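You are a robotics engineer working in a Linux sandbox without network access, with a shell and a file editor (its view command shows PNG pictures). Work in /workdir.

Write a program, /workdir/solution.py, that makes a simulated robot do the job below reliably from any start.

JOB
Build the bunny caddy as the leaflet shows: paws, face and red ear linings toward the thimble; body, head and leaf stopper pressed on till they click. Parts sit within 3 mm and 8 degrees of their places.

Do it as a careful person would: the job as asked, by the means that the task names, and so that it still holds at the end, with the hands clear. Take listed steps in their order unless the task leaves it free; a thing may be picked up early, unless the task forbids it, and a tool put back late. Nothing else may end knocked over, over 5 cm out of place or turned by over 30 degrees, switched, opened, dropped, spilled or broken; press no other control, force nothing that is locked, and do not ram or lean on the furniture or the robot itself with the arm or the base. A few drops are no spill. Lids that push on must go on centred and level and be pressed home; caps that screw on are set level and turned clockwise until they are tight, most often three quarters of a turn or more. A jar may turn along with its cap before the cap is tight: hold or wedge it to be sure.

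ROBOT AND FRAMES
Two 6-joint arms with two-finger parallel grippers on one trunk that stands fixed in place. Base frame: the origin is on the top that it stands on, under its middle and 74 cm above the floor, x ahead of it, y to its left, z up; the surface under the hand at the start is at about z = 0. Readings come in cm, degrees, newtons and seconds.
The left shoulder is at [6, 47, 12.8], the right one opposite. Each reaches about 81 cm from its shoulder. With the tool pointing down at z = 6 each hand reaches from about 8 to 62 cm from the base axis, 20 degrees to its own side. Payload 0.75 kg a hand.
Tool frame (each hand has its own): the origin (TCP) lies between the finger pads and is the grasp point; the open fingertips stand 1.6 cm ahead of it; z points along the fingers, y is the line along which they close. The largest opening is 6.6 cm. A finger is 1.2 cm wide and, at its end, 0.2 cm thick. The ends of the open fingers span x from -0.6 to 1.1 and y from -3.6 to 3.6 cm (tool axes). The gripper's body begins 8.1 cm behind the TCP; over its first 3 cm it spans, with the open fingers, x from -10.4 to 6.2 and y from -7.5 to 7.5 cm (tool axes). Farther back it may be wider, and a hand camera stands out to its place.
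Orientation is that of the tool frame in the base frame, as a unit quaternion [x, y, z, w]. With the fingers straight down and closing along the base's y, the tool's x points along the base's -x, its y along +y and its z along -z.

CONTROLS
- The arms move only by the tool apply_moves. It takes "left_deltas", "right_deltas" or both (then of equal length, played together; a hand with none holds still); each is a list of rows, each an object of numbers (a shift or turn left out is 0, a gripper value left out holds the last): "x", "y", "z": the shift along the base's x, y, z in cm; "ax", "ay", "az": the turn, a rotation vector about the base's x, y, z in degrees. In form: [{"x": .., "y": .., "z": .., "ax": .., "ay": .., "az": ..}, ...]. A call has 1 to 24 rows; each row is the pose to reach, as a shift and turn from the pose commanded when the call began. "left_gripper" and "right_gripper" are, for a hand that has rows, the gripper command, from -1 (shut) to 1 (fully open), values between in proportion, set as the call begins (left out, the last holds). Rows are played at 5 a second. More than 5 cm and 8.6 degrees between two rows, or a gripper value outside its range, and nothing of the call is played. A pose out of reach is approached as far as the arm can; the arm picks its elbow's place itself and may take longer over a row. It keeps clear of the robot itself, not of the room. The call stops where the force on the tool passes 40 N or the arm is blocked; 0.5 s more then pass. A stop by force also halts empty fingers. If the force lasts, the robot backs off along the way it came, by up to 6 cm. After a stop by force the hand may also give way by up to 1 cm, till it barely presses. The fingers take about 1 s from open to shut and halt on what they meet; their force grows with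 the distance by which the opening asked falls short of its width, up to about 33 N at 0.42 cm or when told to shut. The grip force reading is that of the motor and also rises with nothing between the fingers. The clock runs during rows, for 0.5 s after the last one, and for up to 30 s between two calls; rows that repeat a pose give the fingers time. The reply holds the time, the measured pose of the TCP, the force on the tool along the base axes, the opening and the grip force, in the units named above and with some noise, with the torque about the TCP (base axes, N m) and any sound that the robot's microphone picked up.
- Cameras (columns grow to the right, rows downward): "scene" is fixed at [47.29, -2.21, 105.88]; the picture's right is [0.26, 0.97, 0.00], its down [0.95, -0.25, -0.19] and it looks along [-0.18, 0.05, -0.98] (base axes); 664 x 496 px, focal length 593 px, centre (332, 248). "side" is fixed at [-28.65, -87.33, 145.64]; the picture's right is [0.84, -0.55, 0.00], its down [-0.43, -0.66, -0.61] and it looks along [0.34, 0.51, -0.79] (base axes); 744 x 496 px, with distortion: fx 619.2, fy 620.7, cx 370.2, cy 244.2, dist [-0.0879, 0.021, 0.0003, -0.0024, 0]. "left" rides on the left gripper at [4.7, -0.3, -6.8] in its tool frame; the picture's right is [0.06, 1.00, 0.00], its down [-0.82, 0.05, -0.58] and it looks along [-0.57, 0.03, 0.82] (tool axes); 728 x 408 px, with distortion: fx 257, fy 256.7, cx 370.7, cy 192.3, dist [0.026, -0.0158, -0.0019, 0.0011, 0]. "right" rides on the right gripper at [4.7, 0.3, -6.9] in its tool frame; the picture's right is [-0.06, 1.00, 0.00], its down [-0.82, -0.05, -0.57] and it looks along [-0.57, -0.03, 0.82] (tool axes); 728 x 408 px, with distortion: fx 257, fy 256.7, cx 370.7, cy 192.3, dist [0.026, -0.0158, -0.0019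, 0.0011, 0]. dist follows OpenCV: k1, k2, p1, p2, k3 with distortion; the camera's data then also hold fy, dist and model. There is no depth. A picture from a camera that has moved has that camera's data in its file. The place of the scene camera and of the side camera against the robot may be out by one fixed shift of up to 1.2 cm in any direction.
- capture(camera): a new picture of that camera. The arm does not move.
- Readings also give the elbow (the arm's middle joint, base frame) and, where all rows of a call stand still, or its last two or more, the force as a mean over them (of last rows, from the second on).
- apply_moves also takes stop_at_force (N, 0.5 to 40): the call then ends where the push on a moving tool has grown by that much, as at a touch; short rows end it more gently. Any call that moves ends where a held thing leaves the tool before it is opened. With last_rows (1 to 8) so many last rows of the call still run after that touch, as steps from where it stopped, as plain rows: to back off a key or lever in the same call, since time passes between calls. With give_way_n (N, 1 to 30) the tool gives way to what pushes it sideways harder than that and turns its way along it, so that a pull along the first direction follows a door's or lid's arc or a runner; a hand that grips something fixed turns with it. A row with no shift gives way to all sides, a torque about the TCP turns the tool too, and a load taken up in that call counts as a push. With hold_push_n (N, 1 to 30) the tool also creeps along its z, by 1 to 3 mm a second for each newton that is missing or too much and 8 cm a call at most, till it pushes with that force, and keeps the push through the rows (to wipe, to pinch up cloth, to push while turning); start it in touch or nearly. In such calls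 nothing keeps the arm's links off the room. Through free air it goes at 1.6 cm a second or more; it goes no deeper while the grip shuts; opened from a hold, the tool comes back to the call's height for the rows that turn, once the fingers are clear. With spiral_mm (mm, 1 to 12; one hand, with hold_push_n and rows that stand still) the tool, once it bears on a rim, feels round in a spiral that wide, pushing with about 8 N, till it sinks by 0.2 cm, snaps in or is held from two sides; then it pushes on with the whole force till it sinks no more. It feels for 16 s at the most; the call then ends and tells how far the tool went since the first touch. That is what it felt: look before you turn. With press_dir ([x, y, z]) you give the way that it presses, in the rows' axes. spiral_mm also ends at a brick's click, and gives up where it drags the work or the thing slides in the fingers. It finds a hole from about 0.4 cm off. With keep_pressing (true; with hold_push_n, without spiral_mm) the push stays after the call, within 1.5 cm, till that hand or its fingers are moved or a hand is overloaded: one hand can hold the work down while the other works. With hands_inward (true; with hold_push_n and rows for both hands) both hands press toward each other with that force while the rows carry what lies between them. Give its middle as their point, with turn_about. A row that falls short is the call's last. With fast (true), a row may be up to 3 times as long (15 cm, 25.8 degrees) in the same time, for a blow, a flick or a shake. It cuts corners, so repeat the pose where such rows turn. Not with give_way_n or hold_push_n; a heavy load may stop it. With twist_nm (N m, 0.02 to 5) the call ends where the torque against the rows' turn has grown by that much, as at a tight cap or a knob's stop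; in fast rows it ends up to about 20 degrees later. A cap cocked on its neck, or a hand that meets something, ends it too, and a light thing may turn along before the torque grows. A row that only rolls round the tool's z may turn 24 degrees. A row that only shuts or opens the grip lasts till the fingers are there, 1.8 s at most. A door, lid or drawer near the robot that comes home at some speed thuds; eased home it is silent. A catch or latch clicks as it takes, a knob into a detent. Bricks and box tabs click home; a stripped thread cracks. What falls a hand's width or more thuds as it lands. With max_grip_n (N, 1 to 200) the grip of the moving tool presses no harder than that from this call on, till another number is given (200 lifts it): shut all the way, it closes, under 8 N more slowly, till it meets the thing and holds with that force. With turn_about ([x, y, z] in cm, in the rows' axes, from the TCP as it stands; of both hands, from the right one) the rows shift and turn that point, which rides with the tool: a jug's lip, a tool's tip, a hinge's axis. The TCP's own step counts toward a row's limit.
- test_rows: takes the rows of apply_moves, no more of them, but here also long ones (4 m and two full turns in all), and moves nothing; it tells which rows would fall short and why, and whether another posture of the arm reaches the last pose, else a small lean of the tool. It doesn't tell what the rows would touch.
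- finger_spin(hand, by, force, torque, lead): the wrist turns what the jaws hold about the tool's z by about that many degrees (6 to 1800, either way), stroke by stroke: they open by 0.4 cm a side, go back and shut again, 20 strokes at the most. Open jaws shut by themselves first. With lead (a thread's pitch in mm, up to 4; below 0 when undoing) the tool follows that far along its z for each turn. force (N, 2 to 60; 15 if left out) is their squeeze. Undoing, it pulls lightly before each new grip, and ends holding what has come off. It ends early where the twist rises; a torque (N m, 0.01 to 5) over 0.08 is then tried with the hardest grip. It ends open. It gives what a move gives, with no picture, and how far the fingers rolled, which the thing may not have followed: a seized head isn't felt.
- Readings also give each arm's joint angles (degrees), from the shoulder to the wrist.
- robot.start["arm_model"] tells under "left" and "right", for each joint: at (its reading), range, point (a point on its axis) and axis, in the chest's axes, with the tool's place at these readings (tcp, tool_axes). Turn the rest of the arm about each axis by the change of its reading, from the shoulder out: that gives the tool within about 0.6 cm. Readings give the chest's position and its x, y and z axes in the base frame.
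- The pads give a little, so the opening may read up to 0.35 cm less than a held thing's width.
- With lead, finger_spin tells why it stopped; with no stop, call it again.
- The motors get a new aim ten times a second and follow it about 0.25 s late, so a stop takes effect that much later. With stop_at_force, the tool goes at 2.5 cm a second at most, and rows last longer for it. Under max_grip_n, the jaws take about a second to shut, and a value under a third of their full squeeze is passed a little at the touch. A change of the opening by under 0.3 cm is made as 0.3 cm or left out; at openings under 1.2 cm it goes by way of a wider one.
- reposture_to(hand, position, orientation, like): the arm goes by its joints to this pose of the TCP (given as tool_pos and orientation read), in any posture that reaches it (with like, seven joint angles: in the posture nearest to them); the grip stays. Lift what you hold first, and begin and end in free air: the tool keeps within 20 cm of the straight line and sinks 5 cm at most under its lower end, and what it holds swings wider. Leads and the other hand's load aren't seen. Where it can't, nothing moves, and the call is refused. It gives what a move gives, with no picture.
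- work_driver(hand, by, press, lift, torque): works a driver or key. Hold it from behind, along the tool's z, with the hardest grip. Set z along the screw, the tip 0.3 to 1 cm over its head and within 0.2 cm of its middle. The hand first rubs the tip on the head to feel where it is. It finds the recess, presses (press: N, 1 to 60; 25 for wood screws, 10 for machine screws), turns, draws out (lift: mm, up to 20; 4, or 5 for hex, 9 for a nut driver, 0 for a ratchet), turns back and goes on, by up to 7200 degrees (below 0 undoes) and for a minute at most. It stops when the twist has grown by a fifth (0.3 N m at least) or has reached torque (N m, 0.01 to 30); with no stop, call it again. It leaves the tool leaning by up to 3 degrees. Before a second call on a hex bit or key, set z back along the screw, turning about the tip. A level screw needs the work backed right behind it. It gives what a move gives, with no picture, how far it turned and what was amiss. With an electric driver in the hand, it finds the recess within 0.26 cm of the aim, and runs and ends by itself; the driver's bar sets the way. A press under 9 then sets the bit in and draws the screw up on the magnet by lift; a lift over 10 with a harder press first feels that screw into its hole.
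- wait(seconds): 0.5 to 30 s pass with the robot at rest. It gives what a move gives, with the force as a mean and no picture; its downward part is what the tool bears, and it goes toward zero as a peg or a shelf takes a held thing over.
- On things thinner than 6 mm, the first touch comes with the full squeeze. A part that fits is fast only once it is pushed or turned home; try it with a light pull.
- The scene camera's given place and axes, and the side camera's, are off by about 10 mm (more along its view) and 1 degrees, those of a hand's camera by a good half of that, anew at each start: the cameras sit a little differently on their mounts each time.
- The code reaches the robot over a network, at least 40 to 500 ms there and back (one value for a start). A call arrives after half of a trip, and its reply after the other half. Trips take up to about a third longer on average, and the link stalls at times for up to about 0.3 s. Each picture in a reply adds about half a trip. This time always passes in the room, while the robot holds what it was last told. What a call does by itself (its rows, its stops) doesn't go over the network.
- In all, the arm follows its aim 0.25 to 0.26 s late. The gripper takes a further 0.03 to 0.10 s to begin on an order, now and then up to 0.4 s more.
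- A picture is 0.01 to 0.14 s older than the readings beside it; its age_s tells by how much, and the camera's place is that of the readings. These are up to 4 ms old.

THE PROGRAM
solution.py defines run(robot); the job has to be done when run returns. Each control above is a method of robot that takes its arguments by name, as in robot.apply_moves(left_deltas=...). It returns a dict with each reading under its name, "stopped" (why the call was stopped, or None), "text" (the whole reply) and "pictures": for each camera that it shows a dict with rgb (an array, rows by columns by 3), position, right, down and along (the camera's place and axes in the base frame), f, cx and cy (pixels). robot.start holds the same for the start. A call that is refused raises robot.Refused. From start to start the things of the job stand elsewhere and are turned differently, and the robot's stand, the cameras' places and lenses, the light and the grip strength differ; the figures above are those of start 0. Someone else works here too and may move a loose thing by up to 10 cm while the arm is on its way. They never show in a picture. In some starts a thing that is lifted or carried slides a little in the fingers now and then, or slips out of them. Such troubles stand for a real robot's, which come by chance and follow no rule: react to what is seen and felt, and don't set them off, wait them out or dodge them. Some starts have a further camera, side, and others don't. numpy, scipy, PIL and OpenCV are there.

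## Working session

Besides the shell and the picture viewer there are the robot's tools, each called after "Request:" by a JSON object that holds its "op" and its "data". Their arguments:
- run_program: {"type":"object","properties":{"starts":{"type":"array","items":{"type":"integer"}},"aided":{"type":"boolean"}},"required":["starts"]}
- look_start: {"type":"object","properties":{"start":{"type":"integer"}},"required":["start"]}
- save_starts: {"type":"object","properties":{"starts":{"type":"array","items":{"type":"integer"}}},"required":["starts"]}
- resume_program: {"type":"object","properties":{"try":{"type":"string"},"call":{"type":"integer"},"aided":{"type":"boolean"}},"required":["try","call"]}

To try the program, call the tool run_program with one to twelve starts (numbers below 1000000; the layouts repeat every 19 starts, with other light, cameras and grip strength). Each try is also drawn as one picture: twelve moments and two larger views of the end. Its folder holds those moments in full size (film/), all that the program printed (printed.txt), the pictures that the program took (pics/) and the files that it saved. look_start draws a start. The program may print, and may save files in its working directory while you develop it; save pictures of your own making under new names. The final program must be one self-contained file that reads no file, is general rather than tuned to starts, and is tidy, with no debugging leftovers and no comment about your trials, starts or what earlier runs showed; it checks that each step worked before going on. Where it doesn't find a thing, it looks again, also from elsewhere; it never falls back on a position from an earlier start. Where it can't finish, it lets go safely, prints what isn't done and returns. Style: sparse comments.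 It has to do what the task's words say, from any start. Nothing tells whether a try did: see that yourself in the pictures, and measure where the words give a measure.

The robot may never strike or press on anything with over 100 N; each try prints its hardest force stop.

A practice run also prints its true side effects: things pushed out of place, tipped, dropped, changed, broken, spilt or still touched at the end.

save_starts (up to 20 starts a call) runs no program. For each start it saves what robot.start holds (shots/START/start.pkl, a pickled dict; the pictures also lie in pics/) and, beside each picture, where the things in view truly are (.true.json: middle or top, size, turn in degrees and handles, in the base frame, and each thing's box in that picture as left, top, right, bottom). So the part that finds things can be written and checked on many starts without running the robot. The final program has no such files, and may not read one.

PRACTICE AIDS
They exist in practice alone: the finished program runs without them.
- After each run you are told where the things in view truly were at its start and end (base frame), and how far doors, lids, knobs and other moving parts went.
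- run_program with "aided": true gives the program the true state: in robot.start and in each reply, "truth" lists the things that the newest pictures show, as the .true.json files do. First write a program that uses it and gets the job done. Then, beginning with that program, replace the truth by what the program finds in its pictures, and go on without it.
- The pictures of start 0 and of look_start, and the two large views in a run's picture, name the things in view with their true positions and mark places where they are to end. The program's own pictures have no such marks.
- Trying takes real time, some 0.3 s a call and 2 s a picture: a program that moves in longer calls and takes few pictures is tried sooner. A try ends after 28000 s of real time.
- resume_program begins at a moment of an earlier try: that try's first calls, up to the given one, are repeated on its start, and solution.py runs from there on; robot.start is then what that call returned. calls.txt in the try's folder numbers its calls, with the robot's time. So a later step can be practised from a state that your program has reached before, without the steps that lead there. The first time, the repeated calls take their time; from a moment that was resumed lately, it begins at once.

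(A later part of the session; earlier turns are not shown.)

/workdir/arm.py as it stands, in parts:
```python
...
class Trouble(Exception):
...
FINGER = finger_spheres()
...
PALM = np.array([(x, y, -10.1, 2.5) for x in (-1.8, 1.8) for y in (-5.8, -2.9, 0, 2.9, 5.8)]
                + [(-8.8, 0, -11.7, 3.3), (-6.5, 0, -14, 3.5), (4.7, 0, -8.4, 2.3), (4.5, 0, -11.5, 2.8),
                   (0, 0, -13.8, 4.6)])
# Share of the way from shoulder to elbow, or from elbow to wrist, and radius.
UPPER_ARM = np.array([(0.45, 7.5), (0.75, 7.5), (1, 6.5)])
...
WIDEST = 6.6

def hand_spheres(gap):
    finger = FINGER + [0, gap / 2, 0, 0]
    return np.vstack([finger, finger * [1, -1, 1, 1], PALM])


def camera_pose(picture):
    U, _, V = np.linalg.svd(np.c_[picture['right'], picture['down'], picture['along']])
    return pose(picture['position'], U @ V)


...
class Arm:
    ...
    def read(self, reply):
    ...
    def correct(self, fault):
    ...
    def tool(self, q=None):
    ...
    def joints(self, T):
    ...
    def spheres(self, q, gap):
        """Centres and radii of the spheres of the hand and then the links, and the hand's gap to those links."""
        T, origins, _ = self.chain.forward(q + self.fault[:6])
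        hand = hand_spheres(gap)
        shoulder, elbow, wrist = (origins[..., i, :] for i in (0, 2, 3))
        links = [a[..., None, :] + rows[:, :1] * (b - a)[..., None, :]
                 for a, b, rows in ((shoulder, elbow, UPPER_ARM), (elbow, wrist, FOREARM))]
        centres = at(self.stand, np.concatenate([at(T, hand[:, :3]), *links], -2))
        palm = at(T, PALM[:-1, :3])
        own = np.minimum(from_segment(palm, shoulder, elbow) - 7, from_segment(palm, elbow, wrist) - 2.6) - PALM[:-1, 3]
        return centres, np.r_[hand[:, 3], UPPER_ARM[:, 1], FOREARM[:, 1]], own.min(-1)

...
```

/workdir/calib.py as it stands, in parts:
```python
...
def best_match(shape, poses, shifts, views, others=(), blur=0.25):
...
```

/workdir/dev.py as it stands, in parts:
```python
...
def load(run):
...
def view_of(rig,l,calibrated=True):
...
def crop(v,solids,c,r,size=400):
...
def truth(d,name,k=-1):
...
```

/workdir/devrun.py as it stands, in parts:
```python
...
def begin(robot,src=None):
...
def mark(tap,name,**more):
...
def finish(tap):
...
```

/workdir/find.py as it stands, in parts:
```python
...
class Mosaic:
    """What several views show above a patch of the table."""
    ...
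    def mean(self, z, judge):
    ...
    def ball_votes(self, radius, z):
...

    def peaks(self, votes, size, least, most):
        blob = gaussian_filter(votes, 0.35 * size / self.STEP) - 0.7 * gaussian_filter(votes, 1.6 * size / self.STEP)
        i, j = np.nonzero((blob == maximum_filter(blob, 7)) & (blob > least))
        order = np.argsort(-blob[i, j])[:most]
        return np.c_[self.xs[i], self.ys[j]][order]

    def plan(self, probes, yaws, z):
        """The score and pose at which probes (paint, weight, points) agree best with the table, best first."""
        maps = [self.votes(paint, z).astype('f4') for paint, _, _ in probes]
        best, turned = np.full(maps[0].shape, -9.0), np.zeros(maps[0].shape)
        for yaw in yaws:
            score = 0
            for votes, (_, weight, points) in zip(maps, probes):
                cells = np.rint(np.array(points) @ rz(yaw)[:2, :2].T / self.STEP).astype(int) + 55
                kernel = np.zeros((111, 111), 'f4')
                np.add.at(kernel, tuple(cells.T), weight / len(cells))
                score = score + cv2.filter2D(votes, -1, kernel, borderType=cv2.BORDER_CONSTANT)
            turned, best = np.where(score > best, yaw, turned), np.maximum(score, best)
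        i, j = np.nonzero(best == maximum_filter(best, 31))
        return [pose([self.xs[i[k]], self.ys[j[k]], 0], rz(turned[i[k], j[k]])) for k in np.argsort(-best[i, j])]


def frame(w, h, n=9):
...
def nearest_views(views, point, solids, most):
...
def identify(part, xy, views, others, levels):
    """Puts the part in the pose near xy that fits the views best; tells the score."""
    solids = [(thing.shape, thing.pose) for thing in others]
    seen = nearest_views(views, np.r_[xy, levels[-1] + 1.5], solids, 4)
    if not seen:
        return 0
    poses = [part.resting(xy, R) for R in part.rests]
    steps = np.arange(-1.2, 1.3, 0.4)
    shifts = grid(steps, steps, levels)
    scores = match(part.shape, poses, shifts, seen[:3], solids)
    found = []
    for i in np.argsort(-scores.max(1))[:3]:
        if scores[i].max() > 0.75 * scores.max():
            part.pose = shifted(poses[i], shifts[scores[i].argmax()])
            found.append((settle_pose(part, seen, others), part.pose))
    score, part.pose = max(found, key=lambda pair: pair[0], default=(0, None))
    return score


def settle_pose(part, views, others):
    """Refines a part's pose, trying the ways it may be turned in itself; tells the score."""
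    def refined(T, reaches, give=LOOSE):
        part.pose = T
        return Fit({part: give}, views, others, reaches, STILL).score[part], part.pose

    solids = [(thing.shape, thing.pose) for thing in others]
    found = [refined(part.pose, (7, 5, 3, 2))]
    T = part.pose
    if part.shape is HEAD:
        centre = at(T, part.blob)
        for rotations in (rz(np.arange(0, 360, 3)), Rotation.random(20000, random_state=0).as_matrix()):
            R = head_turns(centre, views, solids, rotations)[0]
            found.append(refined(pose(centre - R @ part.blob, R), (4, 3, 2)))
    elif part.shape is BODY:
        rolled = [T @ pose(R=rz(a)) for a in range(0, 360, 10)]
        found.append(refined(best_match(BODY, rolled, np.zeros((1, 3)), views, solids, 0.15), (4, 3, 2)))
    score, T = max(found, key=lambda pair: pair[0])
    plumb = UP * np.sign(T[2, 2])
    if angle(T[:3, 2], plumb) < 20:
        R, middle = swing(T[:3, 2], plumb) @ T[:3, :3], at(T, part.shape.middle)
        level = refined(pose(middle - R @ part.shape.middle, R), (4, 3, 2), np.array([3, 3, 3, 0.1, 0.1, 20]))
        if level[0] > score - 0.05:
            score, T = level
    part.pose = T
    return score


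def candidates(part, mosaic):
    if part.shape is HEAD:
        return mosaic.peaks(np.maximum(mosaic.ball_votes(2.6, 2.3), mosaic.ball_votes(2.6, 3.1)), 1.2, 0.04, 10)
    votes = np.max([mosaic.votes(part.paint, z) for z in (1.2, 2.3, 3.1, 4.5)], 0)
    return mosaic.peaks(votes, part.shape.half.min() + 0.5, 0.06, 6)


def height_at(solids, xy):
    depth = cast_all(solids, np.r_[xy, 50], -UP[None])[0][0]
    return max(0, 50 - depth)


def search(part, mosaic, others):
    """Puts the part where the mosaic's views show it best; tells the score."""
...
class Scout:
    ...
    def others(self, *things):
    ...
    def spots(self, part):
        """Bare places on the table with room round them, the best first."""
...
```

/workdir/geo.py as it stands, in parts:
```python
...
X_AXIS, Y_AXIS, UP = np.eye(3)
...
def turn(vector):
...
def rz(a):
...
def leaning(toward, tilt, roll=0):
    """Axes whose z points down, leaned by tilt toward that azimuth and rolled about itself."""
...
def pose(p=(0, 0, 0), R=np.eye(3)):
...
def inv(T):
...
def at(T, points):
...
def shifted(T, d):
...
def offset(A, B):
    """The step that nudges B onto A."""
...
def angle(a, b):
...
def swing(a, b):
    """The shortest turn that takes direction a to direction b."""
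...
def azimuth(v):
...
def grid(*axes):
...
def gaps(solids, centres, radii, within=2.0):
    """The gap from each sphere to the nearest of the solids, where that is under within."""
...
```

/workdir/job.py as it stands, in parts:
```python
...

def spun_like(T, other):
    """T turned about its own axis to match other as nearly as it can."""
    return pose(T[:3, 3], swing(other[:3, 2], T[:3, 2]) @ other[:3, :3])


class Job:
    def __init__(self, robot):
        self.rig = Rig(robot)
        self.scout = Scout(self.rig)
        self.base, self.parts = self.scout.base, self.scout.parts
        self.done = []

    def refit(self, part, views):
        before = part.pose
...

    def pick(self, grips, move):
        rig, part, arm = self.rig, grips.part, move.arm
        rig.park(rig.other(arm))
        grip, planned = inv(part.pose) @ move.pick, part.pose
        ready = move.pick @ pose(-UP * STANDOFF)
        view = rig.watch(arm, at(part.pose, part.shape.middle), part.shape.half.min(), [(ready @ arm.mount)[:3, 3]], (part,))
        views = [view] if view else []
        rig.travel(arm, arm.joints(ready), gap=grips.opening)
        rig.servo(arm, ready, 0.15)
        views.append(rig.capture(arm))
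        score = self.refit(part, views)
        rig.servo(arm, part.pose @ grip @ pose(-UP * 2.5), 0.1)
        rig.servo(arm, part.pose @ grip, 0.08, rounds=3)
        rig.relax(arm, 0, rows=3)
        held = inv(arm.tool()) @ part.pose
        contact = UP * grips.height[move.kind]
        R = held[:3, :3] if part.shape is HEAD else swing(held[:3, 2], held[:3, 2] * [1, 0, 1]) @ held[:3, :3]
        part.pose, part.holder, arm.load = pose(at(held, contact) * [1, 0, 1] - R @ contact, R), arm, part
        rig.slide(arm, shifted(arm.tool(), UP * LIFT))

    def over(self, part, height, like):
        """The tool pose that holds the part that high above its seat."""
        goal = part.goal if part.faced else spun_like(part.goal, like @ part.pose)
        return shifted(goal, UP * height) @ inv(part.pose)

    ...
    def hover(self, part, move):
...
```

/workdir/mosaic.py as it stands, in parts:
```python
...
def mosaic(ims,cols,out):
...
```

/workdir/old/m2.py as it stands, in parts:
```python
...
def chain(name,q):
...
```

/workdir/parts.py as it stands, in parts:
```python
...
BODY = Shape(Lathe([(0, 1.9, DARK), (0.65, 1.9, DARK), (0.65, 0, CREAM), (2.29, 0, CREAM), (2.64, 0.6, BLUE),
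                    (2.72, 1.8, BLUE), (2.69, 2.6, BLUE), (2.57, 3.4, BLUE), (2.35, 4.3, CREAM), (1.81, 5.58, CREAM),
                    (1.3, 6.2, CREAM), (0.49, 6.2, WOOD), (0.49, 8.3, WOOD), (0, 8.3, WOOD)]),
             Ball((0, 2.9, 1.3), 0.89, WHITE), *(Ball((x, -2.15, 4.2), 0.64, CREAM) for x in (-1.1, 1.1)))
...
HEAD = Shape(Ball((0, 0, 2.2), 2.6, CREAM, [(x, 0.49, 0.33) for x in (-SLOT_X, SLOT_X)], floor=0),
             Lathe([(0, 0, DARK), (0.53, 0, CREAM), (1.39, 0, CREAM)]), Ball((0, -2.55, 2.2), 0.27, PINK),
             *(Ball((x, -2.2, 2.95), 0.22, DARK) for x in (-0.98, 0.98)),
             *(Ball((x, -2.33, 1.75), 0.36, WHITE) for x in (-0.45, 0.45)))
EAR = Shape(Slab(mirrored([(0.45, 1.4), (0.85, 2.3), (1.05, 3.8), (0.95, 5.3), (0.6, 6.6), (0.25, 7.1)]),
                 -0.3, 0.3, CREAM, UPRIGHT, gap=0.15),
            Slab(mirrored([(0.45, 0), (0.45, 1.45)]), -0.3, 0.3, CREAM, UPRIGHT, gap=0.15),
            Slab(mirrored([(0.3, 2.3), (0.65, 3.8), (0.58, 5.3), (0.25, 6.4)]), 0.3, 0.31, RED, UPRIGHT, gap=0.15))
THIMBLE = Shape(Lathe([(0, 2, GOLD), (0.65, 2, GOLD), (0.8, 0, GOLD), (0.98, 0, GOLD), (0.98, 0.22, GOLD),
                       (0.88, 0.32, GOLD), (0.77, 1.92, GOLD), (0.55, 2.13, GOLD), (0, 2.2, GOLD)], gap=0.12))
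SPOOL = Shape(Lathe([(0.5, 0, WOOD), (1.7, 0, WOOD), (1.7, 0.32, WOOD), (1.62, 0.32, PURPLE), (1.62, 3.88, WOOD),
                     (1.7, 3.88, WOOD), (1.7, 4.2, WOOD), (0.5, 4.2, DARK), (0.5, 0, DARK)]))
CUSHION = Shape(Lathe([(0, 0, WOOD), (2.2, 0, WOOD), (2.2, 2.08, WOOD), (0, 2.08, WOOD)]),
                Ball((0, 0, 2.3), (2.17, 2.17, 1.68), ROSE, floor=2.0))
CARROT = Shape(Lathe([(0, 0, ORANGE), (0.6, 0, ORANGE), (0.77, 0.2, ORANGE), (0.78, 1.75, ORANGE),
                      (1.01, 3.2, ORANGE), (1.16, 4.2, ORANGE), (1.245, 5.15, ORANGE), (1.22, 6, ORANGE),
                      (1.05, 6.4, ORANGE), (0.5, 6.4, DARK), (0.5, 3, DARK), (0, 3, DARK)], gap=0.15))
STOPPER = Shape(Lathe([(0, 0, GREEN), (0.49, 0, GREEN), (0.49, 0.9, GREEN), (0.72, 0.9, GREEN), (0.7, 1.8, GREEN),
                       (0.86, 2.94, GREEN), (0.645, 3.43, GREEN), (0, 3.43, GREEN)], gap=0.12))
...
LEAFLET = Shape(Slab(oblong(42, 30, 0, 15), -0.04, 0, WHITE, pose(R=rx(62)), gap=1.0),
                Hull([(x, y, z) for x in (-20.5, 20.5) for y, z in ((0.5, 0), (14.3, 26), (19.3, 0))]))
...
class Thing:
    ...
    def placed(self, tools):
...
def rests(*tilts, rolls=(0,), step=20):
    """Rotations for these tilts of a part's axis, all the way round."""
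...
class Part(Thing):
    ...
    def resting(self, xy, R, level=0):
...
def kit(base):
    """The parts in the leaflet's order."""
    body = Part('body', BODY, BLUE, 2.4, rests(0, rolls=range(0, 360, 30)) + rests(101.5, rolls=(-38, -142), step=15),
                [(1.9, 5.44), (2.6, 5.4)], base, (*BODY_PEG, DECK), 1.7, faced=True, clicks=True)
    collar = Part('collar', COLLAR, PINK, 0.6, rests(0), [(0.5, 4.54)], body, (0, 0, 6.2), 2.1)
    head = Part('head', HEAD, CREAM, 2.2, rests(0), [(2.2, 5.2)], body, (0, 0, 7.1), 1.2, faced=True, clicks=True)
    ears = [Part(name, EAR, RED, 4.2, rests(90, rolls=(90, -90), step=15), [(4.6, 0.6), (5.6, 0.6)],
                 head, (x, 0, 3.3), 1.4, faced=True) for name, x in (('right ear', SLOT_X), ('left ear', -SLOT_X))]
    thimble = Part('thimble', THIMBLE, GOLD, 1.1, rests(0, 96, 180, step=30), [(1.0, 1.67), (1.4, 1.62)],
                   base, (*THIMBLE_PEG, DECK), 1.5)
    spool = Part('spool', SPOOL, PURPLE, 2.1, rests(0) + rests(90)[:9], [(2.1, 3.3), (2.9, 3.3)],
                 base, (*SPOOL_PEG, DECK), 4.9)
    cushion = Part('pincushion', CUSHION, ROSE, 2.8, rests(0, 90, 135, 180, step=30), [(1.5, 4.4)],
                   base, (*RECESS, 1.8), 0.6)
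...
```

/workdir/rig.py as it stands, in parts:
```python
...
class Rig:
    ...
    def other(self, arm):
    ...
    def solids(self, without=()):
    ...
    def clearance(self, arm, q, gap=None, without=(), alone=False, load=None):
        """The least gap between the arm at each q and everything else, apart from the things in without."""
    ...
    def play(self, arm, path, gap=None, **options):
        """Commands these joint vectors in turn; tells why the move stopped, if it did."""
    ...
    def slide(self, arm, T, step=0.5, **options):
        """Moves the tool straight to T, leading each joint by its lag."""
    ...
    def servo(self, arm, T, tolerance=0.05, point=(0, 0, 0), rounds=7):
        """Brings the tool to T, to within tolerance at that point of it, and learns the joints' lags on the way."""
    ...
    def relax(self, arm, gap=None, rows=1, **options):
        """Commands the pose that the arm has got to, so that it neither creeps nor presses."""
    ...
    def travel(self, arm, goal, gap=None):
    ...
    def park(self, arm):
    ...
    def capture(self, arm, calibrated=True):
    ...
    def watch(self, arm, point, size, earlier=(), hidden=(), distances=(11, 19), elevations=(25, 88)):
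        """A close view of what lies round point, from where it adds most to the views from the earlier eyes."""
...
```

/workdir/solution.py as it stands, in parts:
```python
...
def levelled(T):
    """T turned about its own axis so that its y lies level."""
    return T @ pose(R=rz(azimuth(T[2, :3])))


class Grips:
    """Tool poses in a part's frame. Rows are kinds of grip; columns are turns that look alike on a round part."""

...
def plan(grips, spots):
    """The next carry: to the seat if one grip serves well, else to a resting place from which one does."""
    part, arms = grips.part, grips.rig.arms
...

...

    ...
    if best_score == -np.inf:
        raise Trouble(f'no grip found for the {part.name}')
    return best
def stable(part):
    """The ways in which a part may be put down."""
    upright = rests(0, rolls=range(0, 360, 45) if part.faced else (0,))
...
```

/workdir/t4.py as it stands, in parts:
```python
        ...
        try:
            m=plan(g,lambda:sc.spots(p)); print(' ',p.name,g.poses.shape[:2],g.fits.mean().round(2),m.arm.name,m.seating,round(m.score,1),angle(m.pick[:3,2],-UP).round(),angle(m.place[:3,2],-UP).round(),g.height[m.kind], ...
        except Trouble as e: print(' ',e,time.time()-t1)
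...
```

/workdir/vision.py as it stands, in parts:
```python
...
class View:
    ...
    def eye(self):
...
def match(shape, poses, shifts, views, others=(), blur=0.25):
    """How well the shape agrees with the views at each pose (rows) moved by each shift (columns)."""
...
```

```bash
cd /workdir && sed -i 's/^UPPER_ARM = .*/UPPER_ARM = np.array([(0.55, 6.5), (0.8, 7), (1, 6.5)])/' arm.py && cat > off.py <<'EOF'
from dev import *
from devrun import *
import find
TN={'body':'bunny body','collar':'bunny collar','head':'bunny head','thimble':'thimble','spool':'wooden spool','pincushion':'pincushion','carrot':'carrot needle tube','leaf stopper':'leaf stopper','left ear':'wooden ear','right ear':'wooden ear','base':'caddy base'}
def offline(run):
    d=pickle.load(open(f'runs/{run}/log.pkl','rb')); job=Job(type('F',(),{'start':d['start']}))
    for a,f,g in zip(job.rig.arms,d['fault'],d['gains']): a.correct(f); a.gains=g
    return job,d
def set_things(job,th):
    for a in job.rig.arms: a.load=None
    for t in job.rig.things:
        t.pose,h=th[t.name]; t.holder=h and job.rig.arms[h=='right']
        if h: t.holder.load=t
EOF
cat > t7.py <<'EOF'
from off import *
job,d=offline('009_start2'); sc=job.scout
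sc.views=[view_of(job.rig,l,l['things']['base'][0] is not None) for l in d['log']][1:]
set_things(job,d['things'])
print({n:(T[:3,3].round(1) if T is not None else None) for n,(T,h) in d['things'].items()})
mo=Mosaic(sc.views,[(LEAFLET,sc.leaflet.pose)])
for p in (job.parts[0],job.parts[-1]):
    print(p.name,candidates(p,mo).tolist()); print(search(p,mo,sc.others(p)),p.pose)
EOF
OMP_NUM_THREADS=1 python t7.py
```

```text
{'base': array([31.7,  0.6,  0. ]), 'leaflet': array([52. ,  4.4,  0. ]), 'bunny board': array([34.5, 30.4,  0. ]), 'notions board': array([ 33.8, -26.4,   0. ]), 'body': None, 'collar': array([33. , 30.8,  1. ]), 'head': array([38. , 41.3,  0.9]), 'right ear': array([41.6, 27. ,  0.8]), 'left ear': array([41.4, 34. ,  0.8]), 'thimble': array([47.9, -0.9,  0.1]), 'spool': array([ 33.7, -42.7,  -0.1]), 'pincushion': array([ 43.5, -15.9,   1. ]), 'carrot': array([13.4, -7.8,  0.1]), 'leaf stopper': None}
body [[36.0, 16.0], [35.0, -53.5], [42.0, -52.5], [45.5, -51.5], [38.0, 21.5], [54.0, 14.5]]
0.3025997896099242 [[ 0.45 -0.89  0.04 35.78]
 [-0.09 -0.09 -0.99 18.66]
 [ 0.89  0.44 -0.12  3.53]
 [ 0.    0.    0.    1.  ]]
leaf stopper [[43.0, -34.5], [26.5, -5.5], [52.5, -9.5], [53.0, 16.0], [56.0, -2.0], [52.5, -1.5]]
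0.3652013154624111 [[ 1.    0.    0.   26.69]
 [-0.    1.    0.   -5.68]
 [-0.   -0.    1.   -0.64]
 [ 0.    0.    0.    1.  ]]
```

```bash
cd /workdir && cat >> t7.py <<'EOF'
ims=[]
for p,xy,lv in ((job.parts[0],[36,16.],[0,]),(job.parts[-1],[43,-34.5],[.8])):
    print(identify(p,np.array(xy),sc.views,sc.others(p),lv),at(p.pose,p.shape.middle),angle(p.pose[:3,2],UP))
    for v in nearest_views(sc.views,np.r_[xy,1.5+lv[0]],job.rig.solids((p,)),5): ims.append(crop(v,[(p.shape,p.pose)],np.r_[xy,1.5],p.shape.radius*1.4,280))
mosaic(ims,5,'view/a.png')
EOF
OMP_NUM_THREADS=1 python t7.py | tail -2
```

```text
0.3025961032829141 [35.5  14.5   3.25] 96.93957518461622
0.17490722020053776 [ 42.07 -34.93   1.38] 179.99950181813915
```

View /workdir/view/a.png

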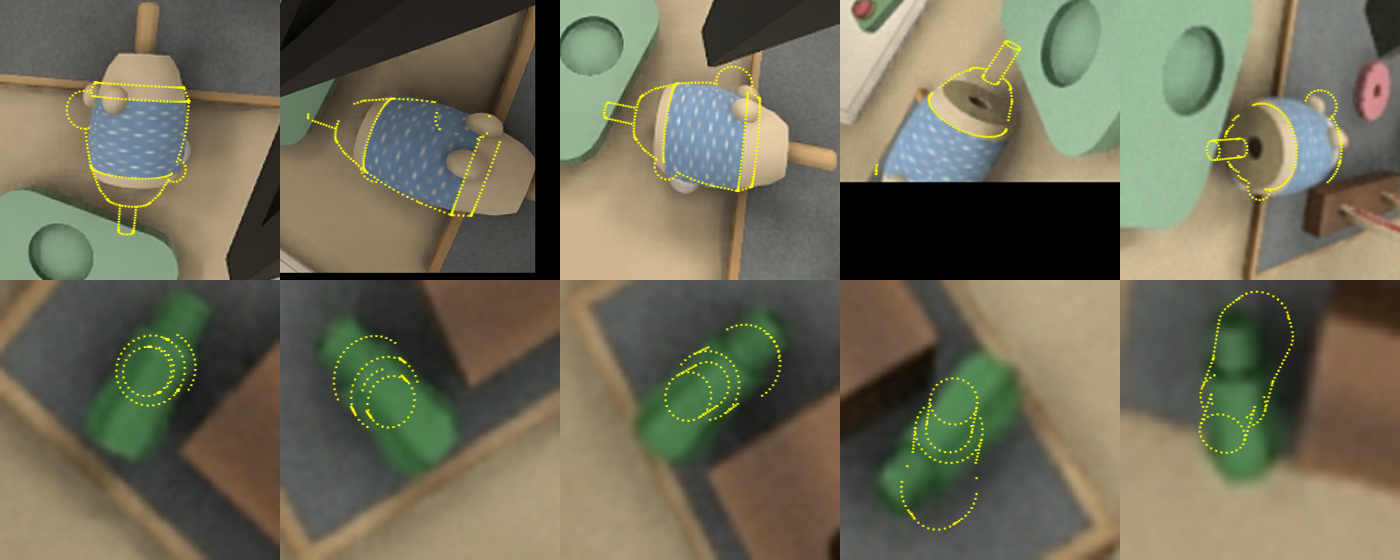

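```bash
cd /workdir && python - <<'EOF'
s=open('find.py').read()
a=s.index("    poses = [part.resting(xy, R) for R in part.rests]"); b=s.index("def settle_pose")
s=s[:a]+'''    poses = np.array([part.resting(xy, R) for R in part.rests])
    steps = np.arange(-1.6, 1.7, 0.4)
    shifts = grid(steps, steps, levels)
    scores = match(part.shape, poses, shifts, seen[:3], solids)
    merit, found = scores.max(1), [(0, None)]
    for _ in range(4):
        i = merit.argmax()
        if merit[i] < max(0.6 * scores.max(), 0.04):
            break
        part.pose = shifted(poses[i], shifts[scores[i].argmax()])
        found.append((settle_pose(part, seen, others), part.pose))
        merit[angle(poses[:, :3, 2], poses[i, :3, 2]) < 40] = 0
    score, part.pose = max(found, key=lambda pair: pair[0])
    return score


'''+s[b:]
a=s.index("    def peaks("); b=s.index("    def plan(")
s=s[:a]+'''    def peaks(self, layers, size, least, most):
        blob = np.max([gaussian_filter(votes, 0.35 * size / self.STEP) - 0.7 * gaussian_filter(votes, 1.6 * size / self.STEP)
                       for votes in layers], 0)
        i, j = np.nonzero((blob == maximum_filter(blob, 7)) & (blob > least))
        order = np.argsort(-blob[i, j])[:most]
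        return np.c_[self.xs[i], self.ys[j]][order]

'''+s[b:]
a=s.index("def candidates"); b=s.index("def height_at")
s=s[:a]+'''def candidates(part, mosaic):
    if part.shape is HEAD:
        return mosaic.peaks([mosaic.ball_votes(2.6, z) for z in (2.3, 3.1)], 1.2, 0.04, 10)
    layers = [mosaic.votes(part.paint, z) ** 2 for z in (1.2, 2.3, 3.1, 4.5)]
    return mosaic.peaks(layers, part.shape.half.min() + 0.5, 0.02, 6)


'''+s[b:]
s=s.replace('''        found.append(refined(best_match(BODY, rolled, np.zeros((1, 3)), views, solids, 0.15), (4, 3, 2)))
''','''        found.append(refined(best_match(BODY, rolled, np.zeros((1, 3)), views, solids, 0.15), (5, 4, 3, 2)))
''')
s=s.replace("found = [refined(part.pose, (7, 5, 3, 2))]","found = [refined(part.pose, (8, 6, 4, 3, 2))]")
open('find.py','w').write(s)

s=open('parts.py').read()
s=s.replace("rests(101.5, rolls=(-38, -142), step=15),\n","rests(85, 101.5, rolls=(-38, -142), step=15),\n")
open('parts.py','w').write(s)

s=open('arm.py').read()
a=s.index("def hand_spheres"); b=s.index("def camera_pose")
s=s[:a]+'''def hand_centres(gap):
    return HAND[:, :3] + np.multiply.outer(gap / 2, JAWS)


'''+s[b:]
s=s.replace('''# Share of the way from''','''HAND = np.vstack([FINGER, FINGER * [1, -1, 1, 1], PALM])
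JAWS = np.repeat([Y_AXIS, -Y_AXIS, 0 * Y_AXIS], [len(FINGER), len(FINGER), len(PALM)], 0)
# Share of the way from''')
s=s.replace("        hand = hand_spheres(gap)\n","")
s=s.replace("at(T, hand[:, :3])","at(T, hand_centres(gap))").replace("np.r_[hand[:, 3], UPPER","np.r_[HAND[:, 3], UPPER")
open('arm.py','w').write(s)
EOF
cat > grip.py <<'EOF'
from find import *


# ---------------------------------------------------------------- choosing a grip

STANDOFF, LIFT, PAD_X, TIGHT = 4.0, 3.0, 0.25, 0.7


def levelled(T):
    """T turned about its own axis so that its y lies level."""
    return T @ pose(R=rz(azimuth(T[2, :3])))


def spun_like(T, other):
    """T turned about its own axis to match other as nearly as it can."""
    return pose(T[:3, 3], swing(other[:3, 2], T[:3, 2]) @ other[:3, :3])


class Grips:
    """Tool poses in a part's frame. Rows are kinds of grip; columns are turns that look alike on a round part."""

    def __init__(self, rig, part):
        self.rig, self.part = rig, part
        shape, holds = part.shape, range(len(part.holds))
        turns = (0, 180) if shape is EAR else np.arange(0, 360, 10 if shape is BODY else 15)
        if shape is HEAD:
            kinds = grid(holds, [0.4], np.arange(0, 151, 12), np.arange(0, 360, 30))
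        else:
            kinds = grid(holds, (0.4, 0.8, 1.1, 1.35), np.arange(0, 151, 4 if shape is EAR else 7.5), (0, 180))
        kinds = np.c_[np.array(part.holds)[kinds[:, 0].astype(int)], kinds[:, 1:]]
        if shape in (THIMBLE, SPOOL, STOPPER):
            kinds = np.vstack([kinds, grid([shape.half[2]], [shape.high[2]], (0.8, 1.1), [90], (90, -90))])
        columns = 1 if part.faced else len(turns)
        height, width, depth, tilt, roll = np.repeat(kinds, len(turns), 0).T
        poses = (pose(UP * height[:, None], leaning(np.tile(turns, len(kinds)), tilt, roll))
                 @ pose(-PAD_X * X_AXIS - UP * depth[:, None]))
        fits = np.ones(len(poses), bool)
        for more, back, least in ((0.3, 0, -0.05), (TIGHT, 1.5, 0.05), (TIGHT, 3, 0.05)):
            centres = at(poses, hand_centres(width + more) - UP * back)
            fits &= gaps([(shape, np.eye(4))], centres, HAND[:, 3]).min(1) > least
        self.poses, self.fits = poses.reshape(-1, columns, 4, 4), fits.reshape(-1, columns)
        self.height, self.width = height[::columns], width[::columns]
        self.cost = (0.4 * depth + 1.0 * (np.abs(roll) == 90) * (shape is not HEAD))[::columns]

    def rate(self, arm, T, kinds=True, seating=False):
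        """How well each kind of grip suits the arm with the part at T, and the grip's best turn."""
        part = self.part
        tools = (T if part.faced else levelled(T)) @ self.poses
        tilt = angle(tools[..., :3, 2], -UP)
        valid = self.fits & np.reshape(kinds, (-1, 1)) & (tilt < min(100, 56 + 6 * T[2, 3]))
        valid &= np.abs(tools[..., 2, 1]) < 0.45
        rise = LIFT + part.depth * seating
        ways = np.stack([tools[valid], tools[valid] @ pose(-UP * STANDOFF), shifted(tools[valid], UP * rise)], 1)
        q = arm.joints(ways)
        room = arm.chain.room(q).min(1)
        free = (room > 2) & (np.abs(q - q[:, :1]).max((1, 2)) < 50)
        clear, gap = np.full(len(q), 9.0), self.width[np.nonzero(valid)[0]] + TIGHT
        for k in range(3):
            clear[free] = np.minimum(clear[free], self.rig.clearance(arm, q[free, k], gap[free], (part,), alone=True))
            free &= clear > 0.05
        score = np.full(valid.shape, -np.inf)
        score[valid] = np.where(free, 2.5 * np.minimum(clear - 0.5, 0) + np.minimum(room / 25 - 1, 0), -np.inf)
        score -= (tilt / (50 if seating else 70)) ** 2 + 2 * np.abs(tools[..., 2, 1]) + self.cost[:, None]
        best, rows = score.argmax(1), np.arange(len(score))
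        return score[rows, best], tools[rows, best]


class Move:
    """One carry by an arm: the tool's poses at its two ends, and how good it is."""

    def __init__(self, arm, here, there, seating):
        total = here[0] + there[0]
        self.kind = total.argmax()
        self.arm, self.score, self.seating = arm, total[self.kind], seating
        self.pick, self.place = here[1][self.kind], there[1][self.kind]


def stable(part):
    """The ways in which a part may be put down."""
    upright = rests(0, rolls=range(0, 360, 45) if part.faced else (0,))
    if part.shape is HEAD:
        return upright + rests(60, rolls=(0, 180), step=60)
    lying = {BODY: rests(101.5, rolls=(-38, -142), step=45), THIMBLE: rests(95, step=30), SPOOL: rests(90, step=30),
             CUSHION: rests(90, step=30), CARROT: rests(85, step=30), STOPPER: rests(85, step=30)}.get(part.shape, [])
    return lying if part.shape in (CARROT, STOPPER, EAR) else upright + lying


def plan(grips, lying, spots):
    """The next carry: to the seat if one grip serves well, else to a resting place from which one does."""
    part, arms = grips.part, grips.rig.arms
    here = [grips.rate(arm, lying) for arm in arms]
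    seat = [grips.rate(arm, part.goal, seating=True) for arm in arms]

    def link(a, b, seating=False):
        return max((Move(*ends, seating) for ends in zip(arms, a, b)), key=lambda move: move.score)

    best = link(here, seat, True)
    best_score, stops = best.score, []
    for xy in spots:
        if best_score > -4.5:
            break
        for R in stable(part):
            stops.append([grips.rate(arm, part.resting(xy, R)) for arm in arms])
            first = link(here, stops[-1])
            score = 0.4 * first.score + link(stops[-1], seat).score - 1
            if score > best_score:
                best, best_score = first, score
    if best_score == -np.inf:
        onward = [link(stop, seat).score for stop in stops]
        for stop in stops:
            first = link(here, stop)
            if first.score > -np.inf:
                score = first.score + max(link(stop, second).score + rest for second, rest in zip(stops, onward))
                if score > best_score:
                    best, best_score = first, score
    if best_score == -np.inf:
        raise Trouble(f'no grip found for the {part.name}')
    return best
EOF
python - <<'EOF'
s=open('/workdir/job.py').read()
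a=s.index("def spun_like"); b=s.index("class Job")
s=s[:a]+s[b:]
a=s.index("    def pick("); b=s.index("    def over(")
s=s[:a]+'''    def grounded(self, part):
        """The part's pose, raised out of whatever it seems to sink into."""
        solids = [(t.shape, t.pose) for t in (self.base, *self.scout.boards) if t.pose is not None]
        points = at(part.pose, part.shape.cloud)
        sunk = -min(points[:, 2].min(), gaps(solids, points, 0).min())
        return shifted(part.pose, UP * np.clip(sunk, 0, 0.4) * (part.shape is not EAR))

    def opening(self, arm, tool, width, most, part):
        """The widest opening, up to most beyond width, that keeps the fingers clear."""
        choices = np.minimum(width + np.linspace(most, TIGHT, 4), WIDEST)
        clear = self.rig.clearance(arm, np.tile(arm.joints(tool), (4, 1)), choices, (part,), alone=True)
        return choices[(clear >= min(0.4, clear[-1] - 0.05)).argmax()]

    def pick(self, grips, move):
        rig, part, arm = self.rig, grips.part, move.arm
        rig.park(rig.other(arm))
        grip = inv(self.grounded(part)) @ move.pick
        opening = self.opening(arm, move.pick, grips.width[move.kind], 1.9, part)
        ready = move.pick @ pose(-UP * STANDOFF)
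        view = rig.watch(arm, at(part.pose, part.shape.middle), part.shape.half.min(), [(ready @ arm.mount)[:3, 3]], (part,))
        views = [view] if view else []
        rig.travel(arm, arm.joints(ready), gap=opening)
        rig.servo(arm, ready, 0.15)
        views.append(rig.capture(arm))
        score = self.refit(part, views)
        rig.servo(arm, part.pose @ grip @ pose(-UP * 2.5), 0.1)
        rig.servo(arm, part.pose @ grip, 0.08, rounds=3)
        rig.relax(arm, 0, rows=3)
        held = inv(arm.tool()) @ part.pose
        contact = UP * grips.height[move.kind]
        R = held[:3, :3] if part.shape is HEAD else swing(held[:3, 2], inv(grip)[:3, 2] * Y_AXIS + held[:3, 2] * [1, 0, 1]) @ held[:3, :3]
        part.pose, part.holder, arm.load = pose(at(held, contact) * [1, 0, 1] - R @ contact, R), arm, part
        rig.slide(arm, shifted(arm.tool(), UP * LIFT))

'''+s[b:]
open('/workdir/job.py','w').write(s)
s=open('/workdir/t4.py').read()
s=s.replace("plan(g,lambda:sc.spots(p))","plan(g,job.grounded(p),sc.spots(p))").replace("g.depth[m.kind]","g.cost[m.kind].round(2),g.width[m.kind]").replace("g.poses.shape[:2],g.fits.mean().round(2),","")
open('/workdir/t4.py','w').write(s)
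EOF
OMP_NUM_THREADS=1 python t7.py | tail -2;  OMP_NUM_THREADS=1 timeout 550 python t4.py
```

```text
0.8032893332512899 [36.31 18.07  2.97] 80.97740446091079
0.4205750087725867 [ 42.11 -34.89   1.79] 90.98754804654433
008_start0 [array([14., -8.]), array([14., 10.]), array([44.,  0.]), array([ 14., -20.])]
  body left False -2.9 58.0 45.0 1.9 0.32 5.44 0.9 4.5
  collar left True -1.9 11.0 15.0 0.5 0.54 4.54 0.1 0.4
  head left True -0.5 13.0 12.0 2.2 0.16 5.2 0.1 0.2
  right ear left True -0.7 24.0 24.0 4.6 0.16 0.6 0.0 0.1
  left ear left True -0.9 20.0 20.0 5.6 0.32 0.6 0.0 0.1
  thimble right True -1.0 9.0 22.0 1.4 0.32 1.62 0.3 0.7
  spool right True -3.6 28.0 67.0 2.1 0.32 3.3 0.3 0.3
  pincushion right True -1.1 9.0 7.0 1.5 0.54 4.4 0.1 0.3
  carrot right False -1.1 20.0 20.0 5.4 0.44 2.48 0.3 1.3
  leaf stopper right True -2.6 23.0 60.0 2.6 0.54 1.62 0.3 0.5
008_start1 [array([14., 12.])]
  body left True -3.4 45.0 60.0 1.9 0.44 5.44 0.8 0.5
  collar left True -1.6 1.0 0.0 0.5 0.54 4.54 0.1 0.4
  no grip found for the head 2.7012057304382324
  right ear left True -0.3 4.0 4.0 4.6 0.16 0.6 0.0 0.1
  left ear left True -0.7 8.0 8.0 5.6 0.32 0.6 0.0 0.1
  thimble right True -1.0 13.0 23.0 1.4 0.32 1.62 0.3 0.6
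  spool right True -0.3 5.0 8.0 2.1 0.16 3.3 0.3 0.6
  pincushion left True -1.4 16.0 15.0 1.5 0.54 4.4 0.1 0.3
  carrot left True -0.3 0.0 0.0 4.7 0.16 2.42 0.3 0.6
  leaf stopper right True -2.5 43.0 45.0 2.6 0.54 1.62 0.3 0.5
008_start2 [array([16.,  2.]), array([14., 14.]), array([ 14., -18.]), array([14., 26.])]
  body left True -2.8 47.0 38.0 2.6 0.16 5.4 0.8 0.5
  collar left True -1.5 4.0 7.0 0.5 0.54 4.54 0.1 0.4
  head left True -0.4 10.0 12.0 2.2 0.16 5.2 0.1 0.2
  right ear left True -0.6 20.0 20.0 4.6 0.16 0.6 0.0 0.1
  left ear left True -0.9 16.0 16.0 5.6 0.32 0.6 0.0 0.1
  thimble left True -1.4 18.0 15.0 1.4 0.32 1.62 0.3 0.6
  spool right True -0.3 5.0 8.0 2.1 0.16 3.3 0.3 0.5
  pincushion right True -2.2 30.0 30.0 1.5 0.54 4.4 0.1 0.3
  carrot right True -0.3 0.0 0.0 4.7 0.16 2.42 0.4 0.8
  no grip found for the leaf stopper 3.0224826335906982
```

```bash
cd /workdir && cat job.py | sed -n 1,200p | grep -n "def " ; cat > d1.py <<'EOF'
from devrun import *
def run(robot):
    tap,job=begin(robot,('009_start1','survey'))
    try:
        part=job.parts[0]; grips=Grips(job.rig,part); move=plan(grips,job.grounded(part),job.scout.spots(part))
        print(move.arm.name,move.seating,move.score,angle(move.pick[:3,2],-UP),angle(move.place[:3,2],-UP))
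        job.pick(grips,move); print('gap',move.arm.gap); mark(tap,'picked',place=move.place,seating=move.seating)
        if move.seating:
            p0=part.pose; fit,views=job.hover(part,move); print(np.array([*fit.score.values()]),offset(part.pose,p0)); mark(tap,'hover',place=move.place)
    finally: finish(tap)
EOF
./b devrun.py d1.py
```

```text
7:    def __init__(self, robot):
13:    def refit(self, part, views):
20:    def grounded(self, part):
27:    def opening(self, arm, tool, width, most, part):
33:    def pick(self, grips, move):
54:    def over(self, part, height, like):
59:    def sight(self, part):
77:    def hover(self, part, move):
```

Request:
{"op": "resume_program", "data": {"try": "009_start1", "call": 72, "aided": true}}

```text
start 1: the program ran to its end; ended at 228 s after 39 calls; force stops 0; side effects: bn body is still touched; picture: runs/010_start1/film.png
truly, at the start (base frame, cm): caddy base middle [26.7, 2.9, 3.7], turned -98.0 degrees; bunny collar middle [29.0, 33.6, 1.3], turned -85.0 degrees; wooden ear middle [37.2, 37.4, 4.4], turned -85.0 degrees; wooden ear middle [37.8, 30.4, 4.4], turned -85.0 degrees; pincushion middle [39.7, -2.2, 2.0], turned 31.0 degrees; wooden spool middle [26.9, -33.7, 2.9], turned 126.0 degrees; thimble middle [31.2, -45.5, 1.1], turned 41.0 degrees; carrot needle tube middle [41.7, 11.9, 3.2], turned -154.0 degrees; bunny body middle [16.2, 24.1, 2.0], turned -153.0 degrees; bunny head middle [21.7, 48.2, 2.4], turned 151.0 degrees; leaf stopper middle [13.8, -17.8, 0.8], turned 81.0 degrees; caddy notions parts board middle [27.7, -25.5, 1.2], turned -90.0 degrees; leaflet middle [56.7, -1.5, 13.3], turned -87.0 degrees; bunny parts board middle [30.5, 33.3, 1.1], turned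 -85.0 degrees
truly, at the end (base frame, cm): caddy base middle [26.7, 2.9, 3.7], turned -98.0 degrees; bunny collar middle [29.0, 33.6, 1.3], turned -85.0 degrees; wooden ear middle [37.2, 37.4, 4.4], turned -85.0 degrees; wooden ear middle [37.8, 30.4, 4.4], turned -85.0 degrees; pincushion middle [39.7, -2.2, 2.0], turned 31.0 degrees; wooden spool middle [26.9, -33.7, 2.9], turned 126.0 degrees; thimble middle [31.2, -45.5, 1.1], turned 41.0 degrees; carrot needle tube middle [41.7, 11.9, 3.2], turned -154.0 degrees; bunny body middle [29.0, 2.8, 8.9], turned -94.0 degrees; bunny head middle [21.7, 48.2, 2.4], turned 151.0 degrees; leaf stopper middle [13.8, -17.8, 0.8], turned 81.0 degrees; leaflet middle [56.7, -1.5, 13.3], turned -87.0 degrees; caddy notions parts board middle [27.7, -25.5, 1.2], turned -90.0 degrees; bunny parts board middle [30.5, 33.3, 1.1], turned -85.0 degrees
left True -3.367052445463779 44.17686042487688 60.00000000000001
gap 5.29
[picked call 93 t 23]
[0.68 0.59] [ 0.09 -0.12 -0.1  -1.97  3.09 -4.96]
[hover call 111 t 52]
```

```bash
cd /workdir && cat > show.py <<'EOF'
# show.py run first last [radius] : overlay final (or next-picture) beliefs on pictures
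from off import *
job,d=offline(sys.argv[1]); L=d['log']; a,b=int(sys.argv[2]),int(sys.argv[3]); name=sys.argv[4]; r=float(sys.argv[5]); size=int(sys.argv[6]) if len(sys.argv)>6 else 450
L=L[a:b or None]; nxt=d['log'][b]['things'] if b and b<len(d['log']) else d['things']; ims=[]
for l in L:
    v=view_of(job.rig,l); set_things(job,nxt if len(sys.argv)<=7 else l['things']); p=[t for t in job.rig.things if t.name==name][0]
    so=[(t.shape,t.placed(v.tools)) for t in job.rig.things if t.pose is not None]
    ims.append(crop(v,so,at(p.placed(v.tools),p.shape.middle*.6),r,size))
mosaic(ims,min(len(ims),1800//size),'view/a.png')
EOF
python show.py 010_start1 2 0 body 7 600
```

```text
(no output)
```

View /workdir/view/a.png

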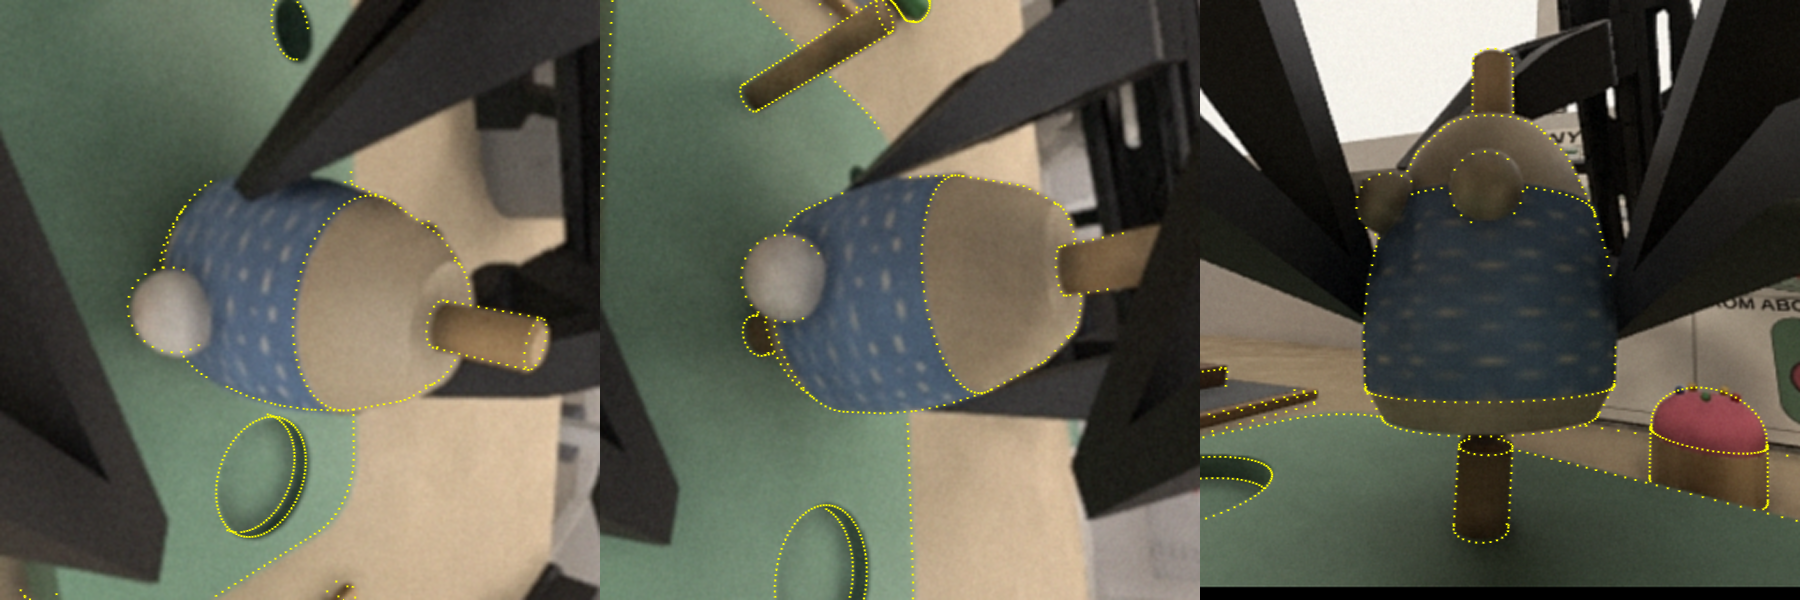

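```bash
cd /workdir && cat >> devrun.py <<'EOF'
def tell(job,part,tag,text=False):
    arm=part.holder; T=part.placed(job.rig.tools()); G=part.goal if part.faced else spun_like(part.goal,T)
    t=job.rig.said; extra=[l for l in t.split('\n') if any(w in l.lower() for w in('sound','click','spiral','felt','stop','thud'))]
    print(f'{tag:10}',offset(T,G),'F',arm.force.round(1),'c-q',arm.command-arm.q,'gap',arm.gap,t if text else extra or '')
EOF
cat > d1.py <<'EOF'
from devrun import *
def run(robot):
    tap,job=begin(robot,('010_start1','hover')); rig=job.rig
    try:
        part=job.parts[0]; arm=part.holder; like=tap.st['place']
        n=tap.n; rig.servo(arm,job.over(part,part.depth+.25,like),0.04,part.pose[:3,3]); tell(job,part,f'servo{tap.n-n}'); print(arm.lag)
        for h in (1.6,1.2,.8,.4,0,-.4):
            rig.slide(arm,job.over(part,h,like),0.2); tell(job,part,f'h {h}')
        mark(tap,'down',place=like)
        for f in (6,12,18,25):
            rig.play(arm,[arm.command]*8,hold_push_n=f,press_dir=[0,0,-1]); tell(job,part,f'push {f}',f==12)
        rig.capture(arm); print(tap.truth['bunny body'],tap.truth['caddy base'])
    finally: finish(tap)
EOF
./b devrun.py d1.py
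```

```text
(no output)
```

Request:
{"op": "resume_program", "data": {"try": "010_start1", "call": 111, "aided": true}}

```text
start 1: the program ran to its end; ended at 255 s after 19 calls; force stops 0; side effects: bn body is still touched; picture: runs/011_start1/film.png
truly, at the start (base frame, cm): caddy base middle [26.7, 2.9, 3.7], turned -98.0 degrees; bunny collar middle [29.0, 33.6, 1.3], turned -85.0 degrees; wooden ear middle [37.2, 37.4, 4.4], turned -85.0 degrees; wooden ear middle [37.8, 30.4, 4.4], turned -85.0 degrees; pincushion middle [39.7, -2.2, 2.0], turned 31.0 degrees; wooden spool middle [26.9, -33.7, 2.9], turned 126.0 degrees; thimble middle [31.2, -45.5, 1.1], turned 41.0 degrees; carrot needle tube middle [41.7, 11.9, 3.2], turned -154.0 degrees; bunny body middle [16.2, 24.1, 2.0], turned -153.0 degrees; bunny head middle [21.7, 48.2, 2.4], turned 151.0 degrees; leaf stopper middle [13.8, -17.8, 0.8], turned 81.0 degrees; caddy notions parts board middle [27.7, -25.5, 1.2], turned -90.0 degrees; leaflet middle [56.7, -1.5, 13.3], turned -87.0 degrees; bunny parts board middle [30.5, 33.3, 1.1], turned -85.0 degrees
truly, at the end (base frame, cm): caddy base middle [26.7, 2.9, 3.7], turned -98.0 degrees; bunny collar middle [29.0, 33.6, 1.3], turned -85.0 degrees; wooden ear middle [37.2, 37.4, 4.4], turned -85.0 degrees; wooden ear middle [37.8, 30.4, 4.4], turned -85.0 degrees; pincushion middle [39.7, -2.2, 2.0], turned 31.0 degrees; wooden spool middle [26.9, -33.7, 2.9], turned 126.0 degrees; thimble middle [31.2, -45.5, 1.1], turned 41.0 degrees; carrot needle tube middle [41.7, 11.9, 3.2], turned -154.0 degrees; bunny body middle [29.0, 2.6, 6.5], turned -97.0 degrees; bunny head middle [21.7, 48.2, 2.4], turned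 151.0 degrees; leaf stopper middle [13.8, -17.8, 0.8], turned 81.0 degrees; leaflet middle [56.7, -1.5, 13.3], turned -87.0 degrees; caddy notions parts board middle [27.7, -25.5, 1.2], turned -90.0 degrees; bunny parts board middle [30.5, 33.3, 1.1], turned -85.0 degrees
7  0.93 -0.63 -0.72] F [ -0.3 -12.1   0.2] c-q [ 0.39  0.16 -0.92 -0.57  0.22  0.08] gap 5.29 
[[ 0.09 -0.61 -1.38 -0.47  0.09  0.07]
 [ 0.56  0.96 -0.17 -0.1   0.31  0.02]]
h 1.6      [ 0.07  0.14  1.67  0.46 -0.09 -0.25] F [-3.4  9.5  3.3] c-q [ 0.52  1.16 -1.78 -0.72  0.1  -0.22] gap 5.29 
h 1.2      [-0.03  0.05  1.23  0.3  -0.11 -0.24] F [-1.4 10.8  1.9] c-q [ 0.14  1.03 -1.6  -0.66  0.08 -0.07] gap 5.29 
h 0.8      [ 0.07  0.01  0.98  0.19  0.04 -0.31] F [-2.9  3.1  3.6] c-q [ 0.5   1.25 -1.54 -0.62  0.22 -0.35] gap 5.29 
h 0.4      [ 0.02  0.07  0.4   0.34 -0.1  -0.13] F [0.2 7.8 2.5] c-q [ 0.1   0.96 -1.51 -0.63  0.02 -0.1 ] gap 5.29 
h 0        [ 0.01  0.05  0.17  0.28 -0.1  -0.04] F [0.2 5.4 3.8] c-q [ 0.13  1.1  -1.39 -0.57 -0.14 -0.23] gap 5.29 
h -0.4     [ 0.06  0.07  0.12  0.71 -1.23 -1.04] F [-1.  -8.5 10.1] c-q [ 0.49  1.5  -0.99 -1.94 -0.09 -0.05] gap 5.29 
[down call 125 t 20]
push 6     [ 0.06  0.07  0.12  0.71 -1.23 -1.04] F [ 1.3 -8.7  9.4] c-q [ 0.49  1.5  -0.99 -1.94 -0.09 -0.05] gap 5.29 
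push 12    [ 0.1   0.05  0.11  0.53 -1.41 -1.17] F [-2.7 -3.9 14.8] c-q [ 0.5   1.54 -1.17 -2.15  0.08  0.23] gap 5.29 clock: 249.8
left_tool_pos: [27.41, 3.11, 4.72]
left_orientation: [-0.117, 0.852, 0.104, 0.499]
left_force: [-2.7, -3.9, 14.8]
left_mean force: [-1.26, -4.84, 13.66]
left_wrist_torque: [0.29, -0.14, 0.23]
left_finger_gap: 5.29
left_finger_force: 32.5
left_joint angles: [84.4, 43.1, 0.0, 79.9, -58.7, 85.2, 121.3]
left_elbow: [8.39, 22.3, 30.61]
right_tool_pos: [33.05, 5.82, 8.58]
right_orientation: [0.689, 0.552, -0.125, -0.453]
right_force: [-3.0, -2.4, 1.3]
right_mean force: [-3.56, -3.59, 0.52]
right_wrist_torque: [0.05, 0.02, -0.09]
right_finger_gap: 6.6
right_finger_force: 0.0
right_joint angles: [46.8, 61.4, 0.0, 32.9, 55.6, 93.6, 148.9]
right_elbow: [26.01, -25.7, 21.89]
left joints allow a turn about the tool's z of: [290.0, -50.0]
chest position: [0.0, -0.01, 12.8]
chest axes: [[1.0, 0.0, 0.0001], [0.0, 1.0, 0.0], [-0.0001, 0.0, 1.0]]
push 18    [ 0.14 -0.    0.03 -0.02 -1.75 -0.89] F [-3.9  4.2 20. ] c-q [ 0.5   1.37 -1.12 -2.3   0.08  1.05] gap 5.29 
push 25    [ 0.16  0.06 -0.89  0.03 -1.89 -0.79] F [-6.5  6.1 24.6] c-q [ 0.5   0.31 -1.22 -2.44  0.47  2.12] gap 5.27 
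{'name': 'bunny body', 'centre': [29.0, 2.6, 6.5], 'size': [5.4, 6.6, 8.3], 'yaw': -97.0, 'tilt': 0, 'foot_top_z': [2.3, 10.6]} {'name': 'caddy base', 'centre': [26.7, 2.9, 3.7], 'size': [21.6, 13.2, 7.3], 'yaw': -98.0, 'tilt': 0, 'foot_top_z': [0.0, 7.3]}
```

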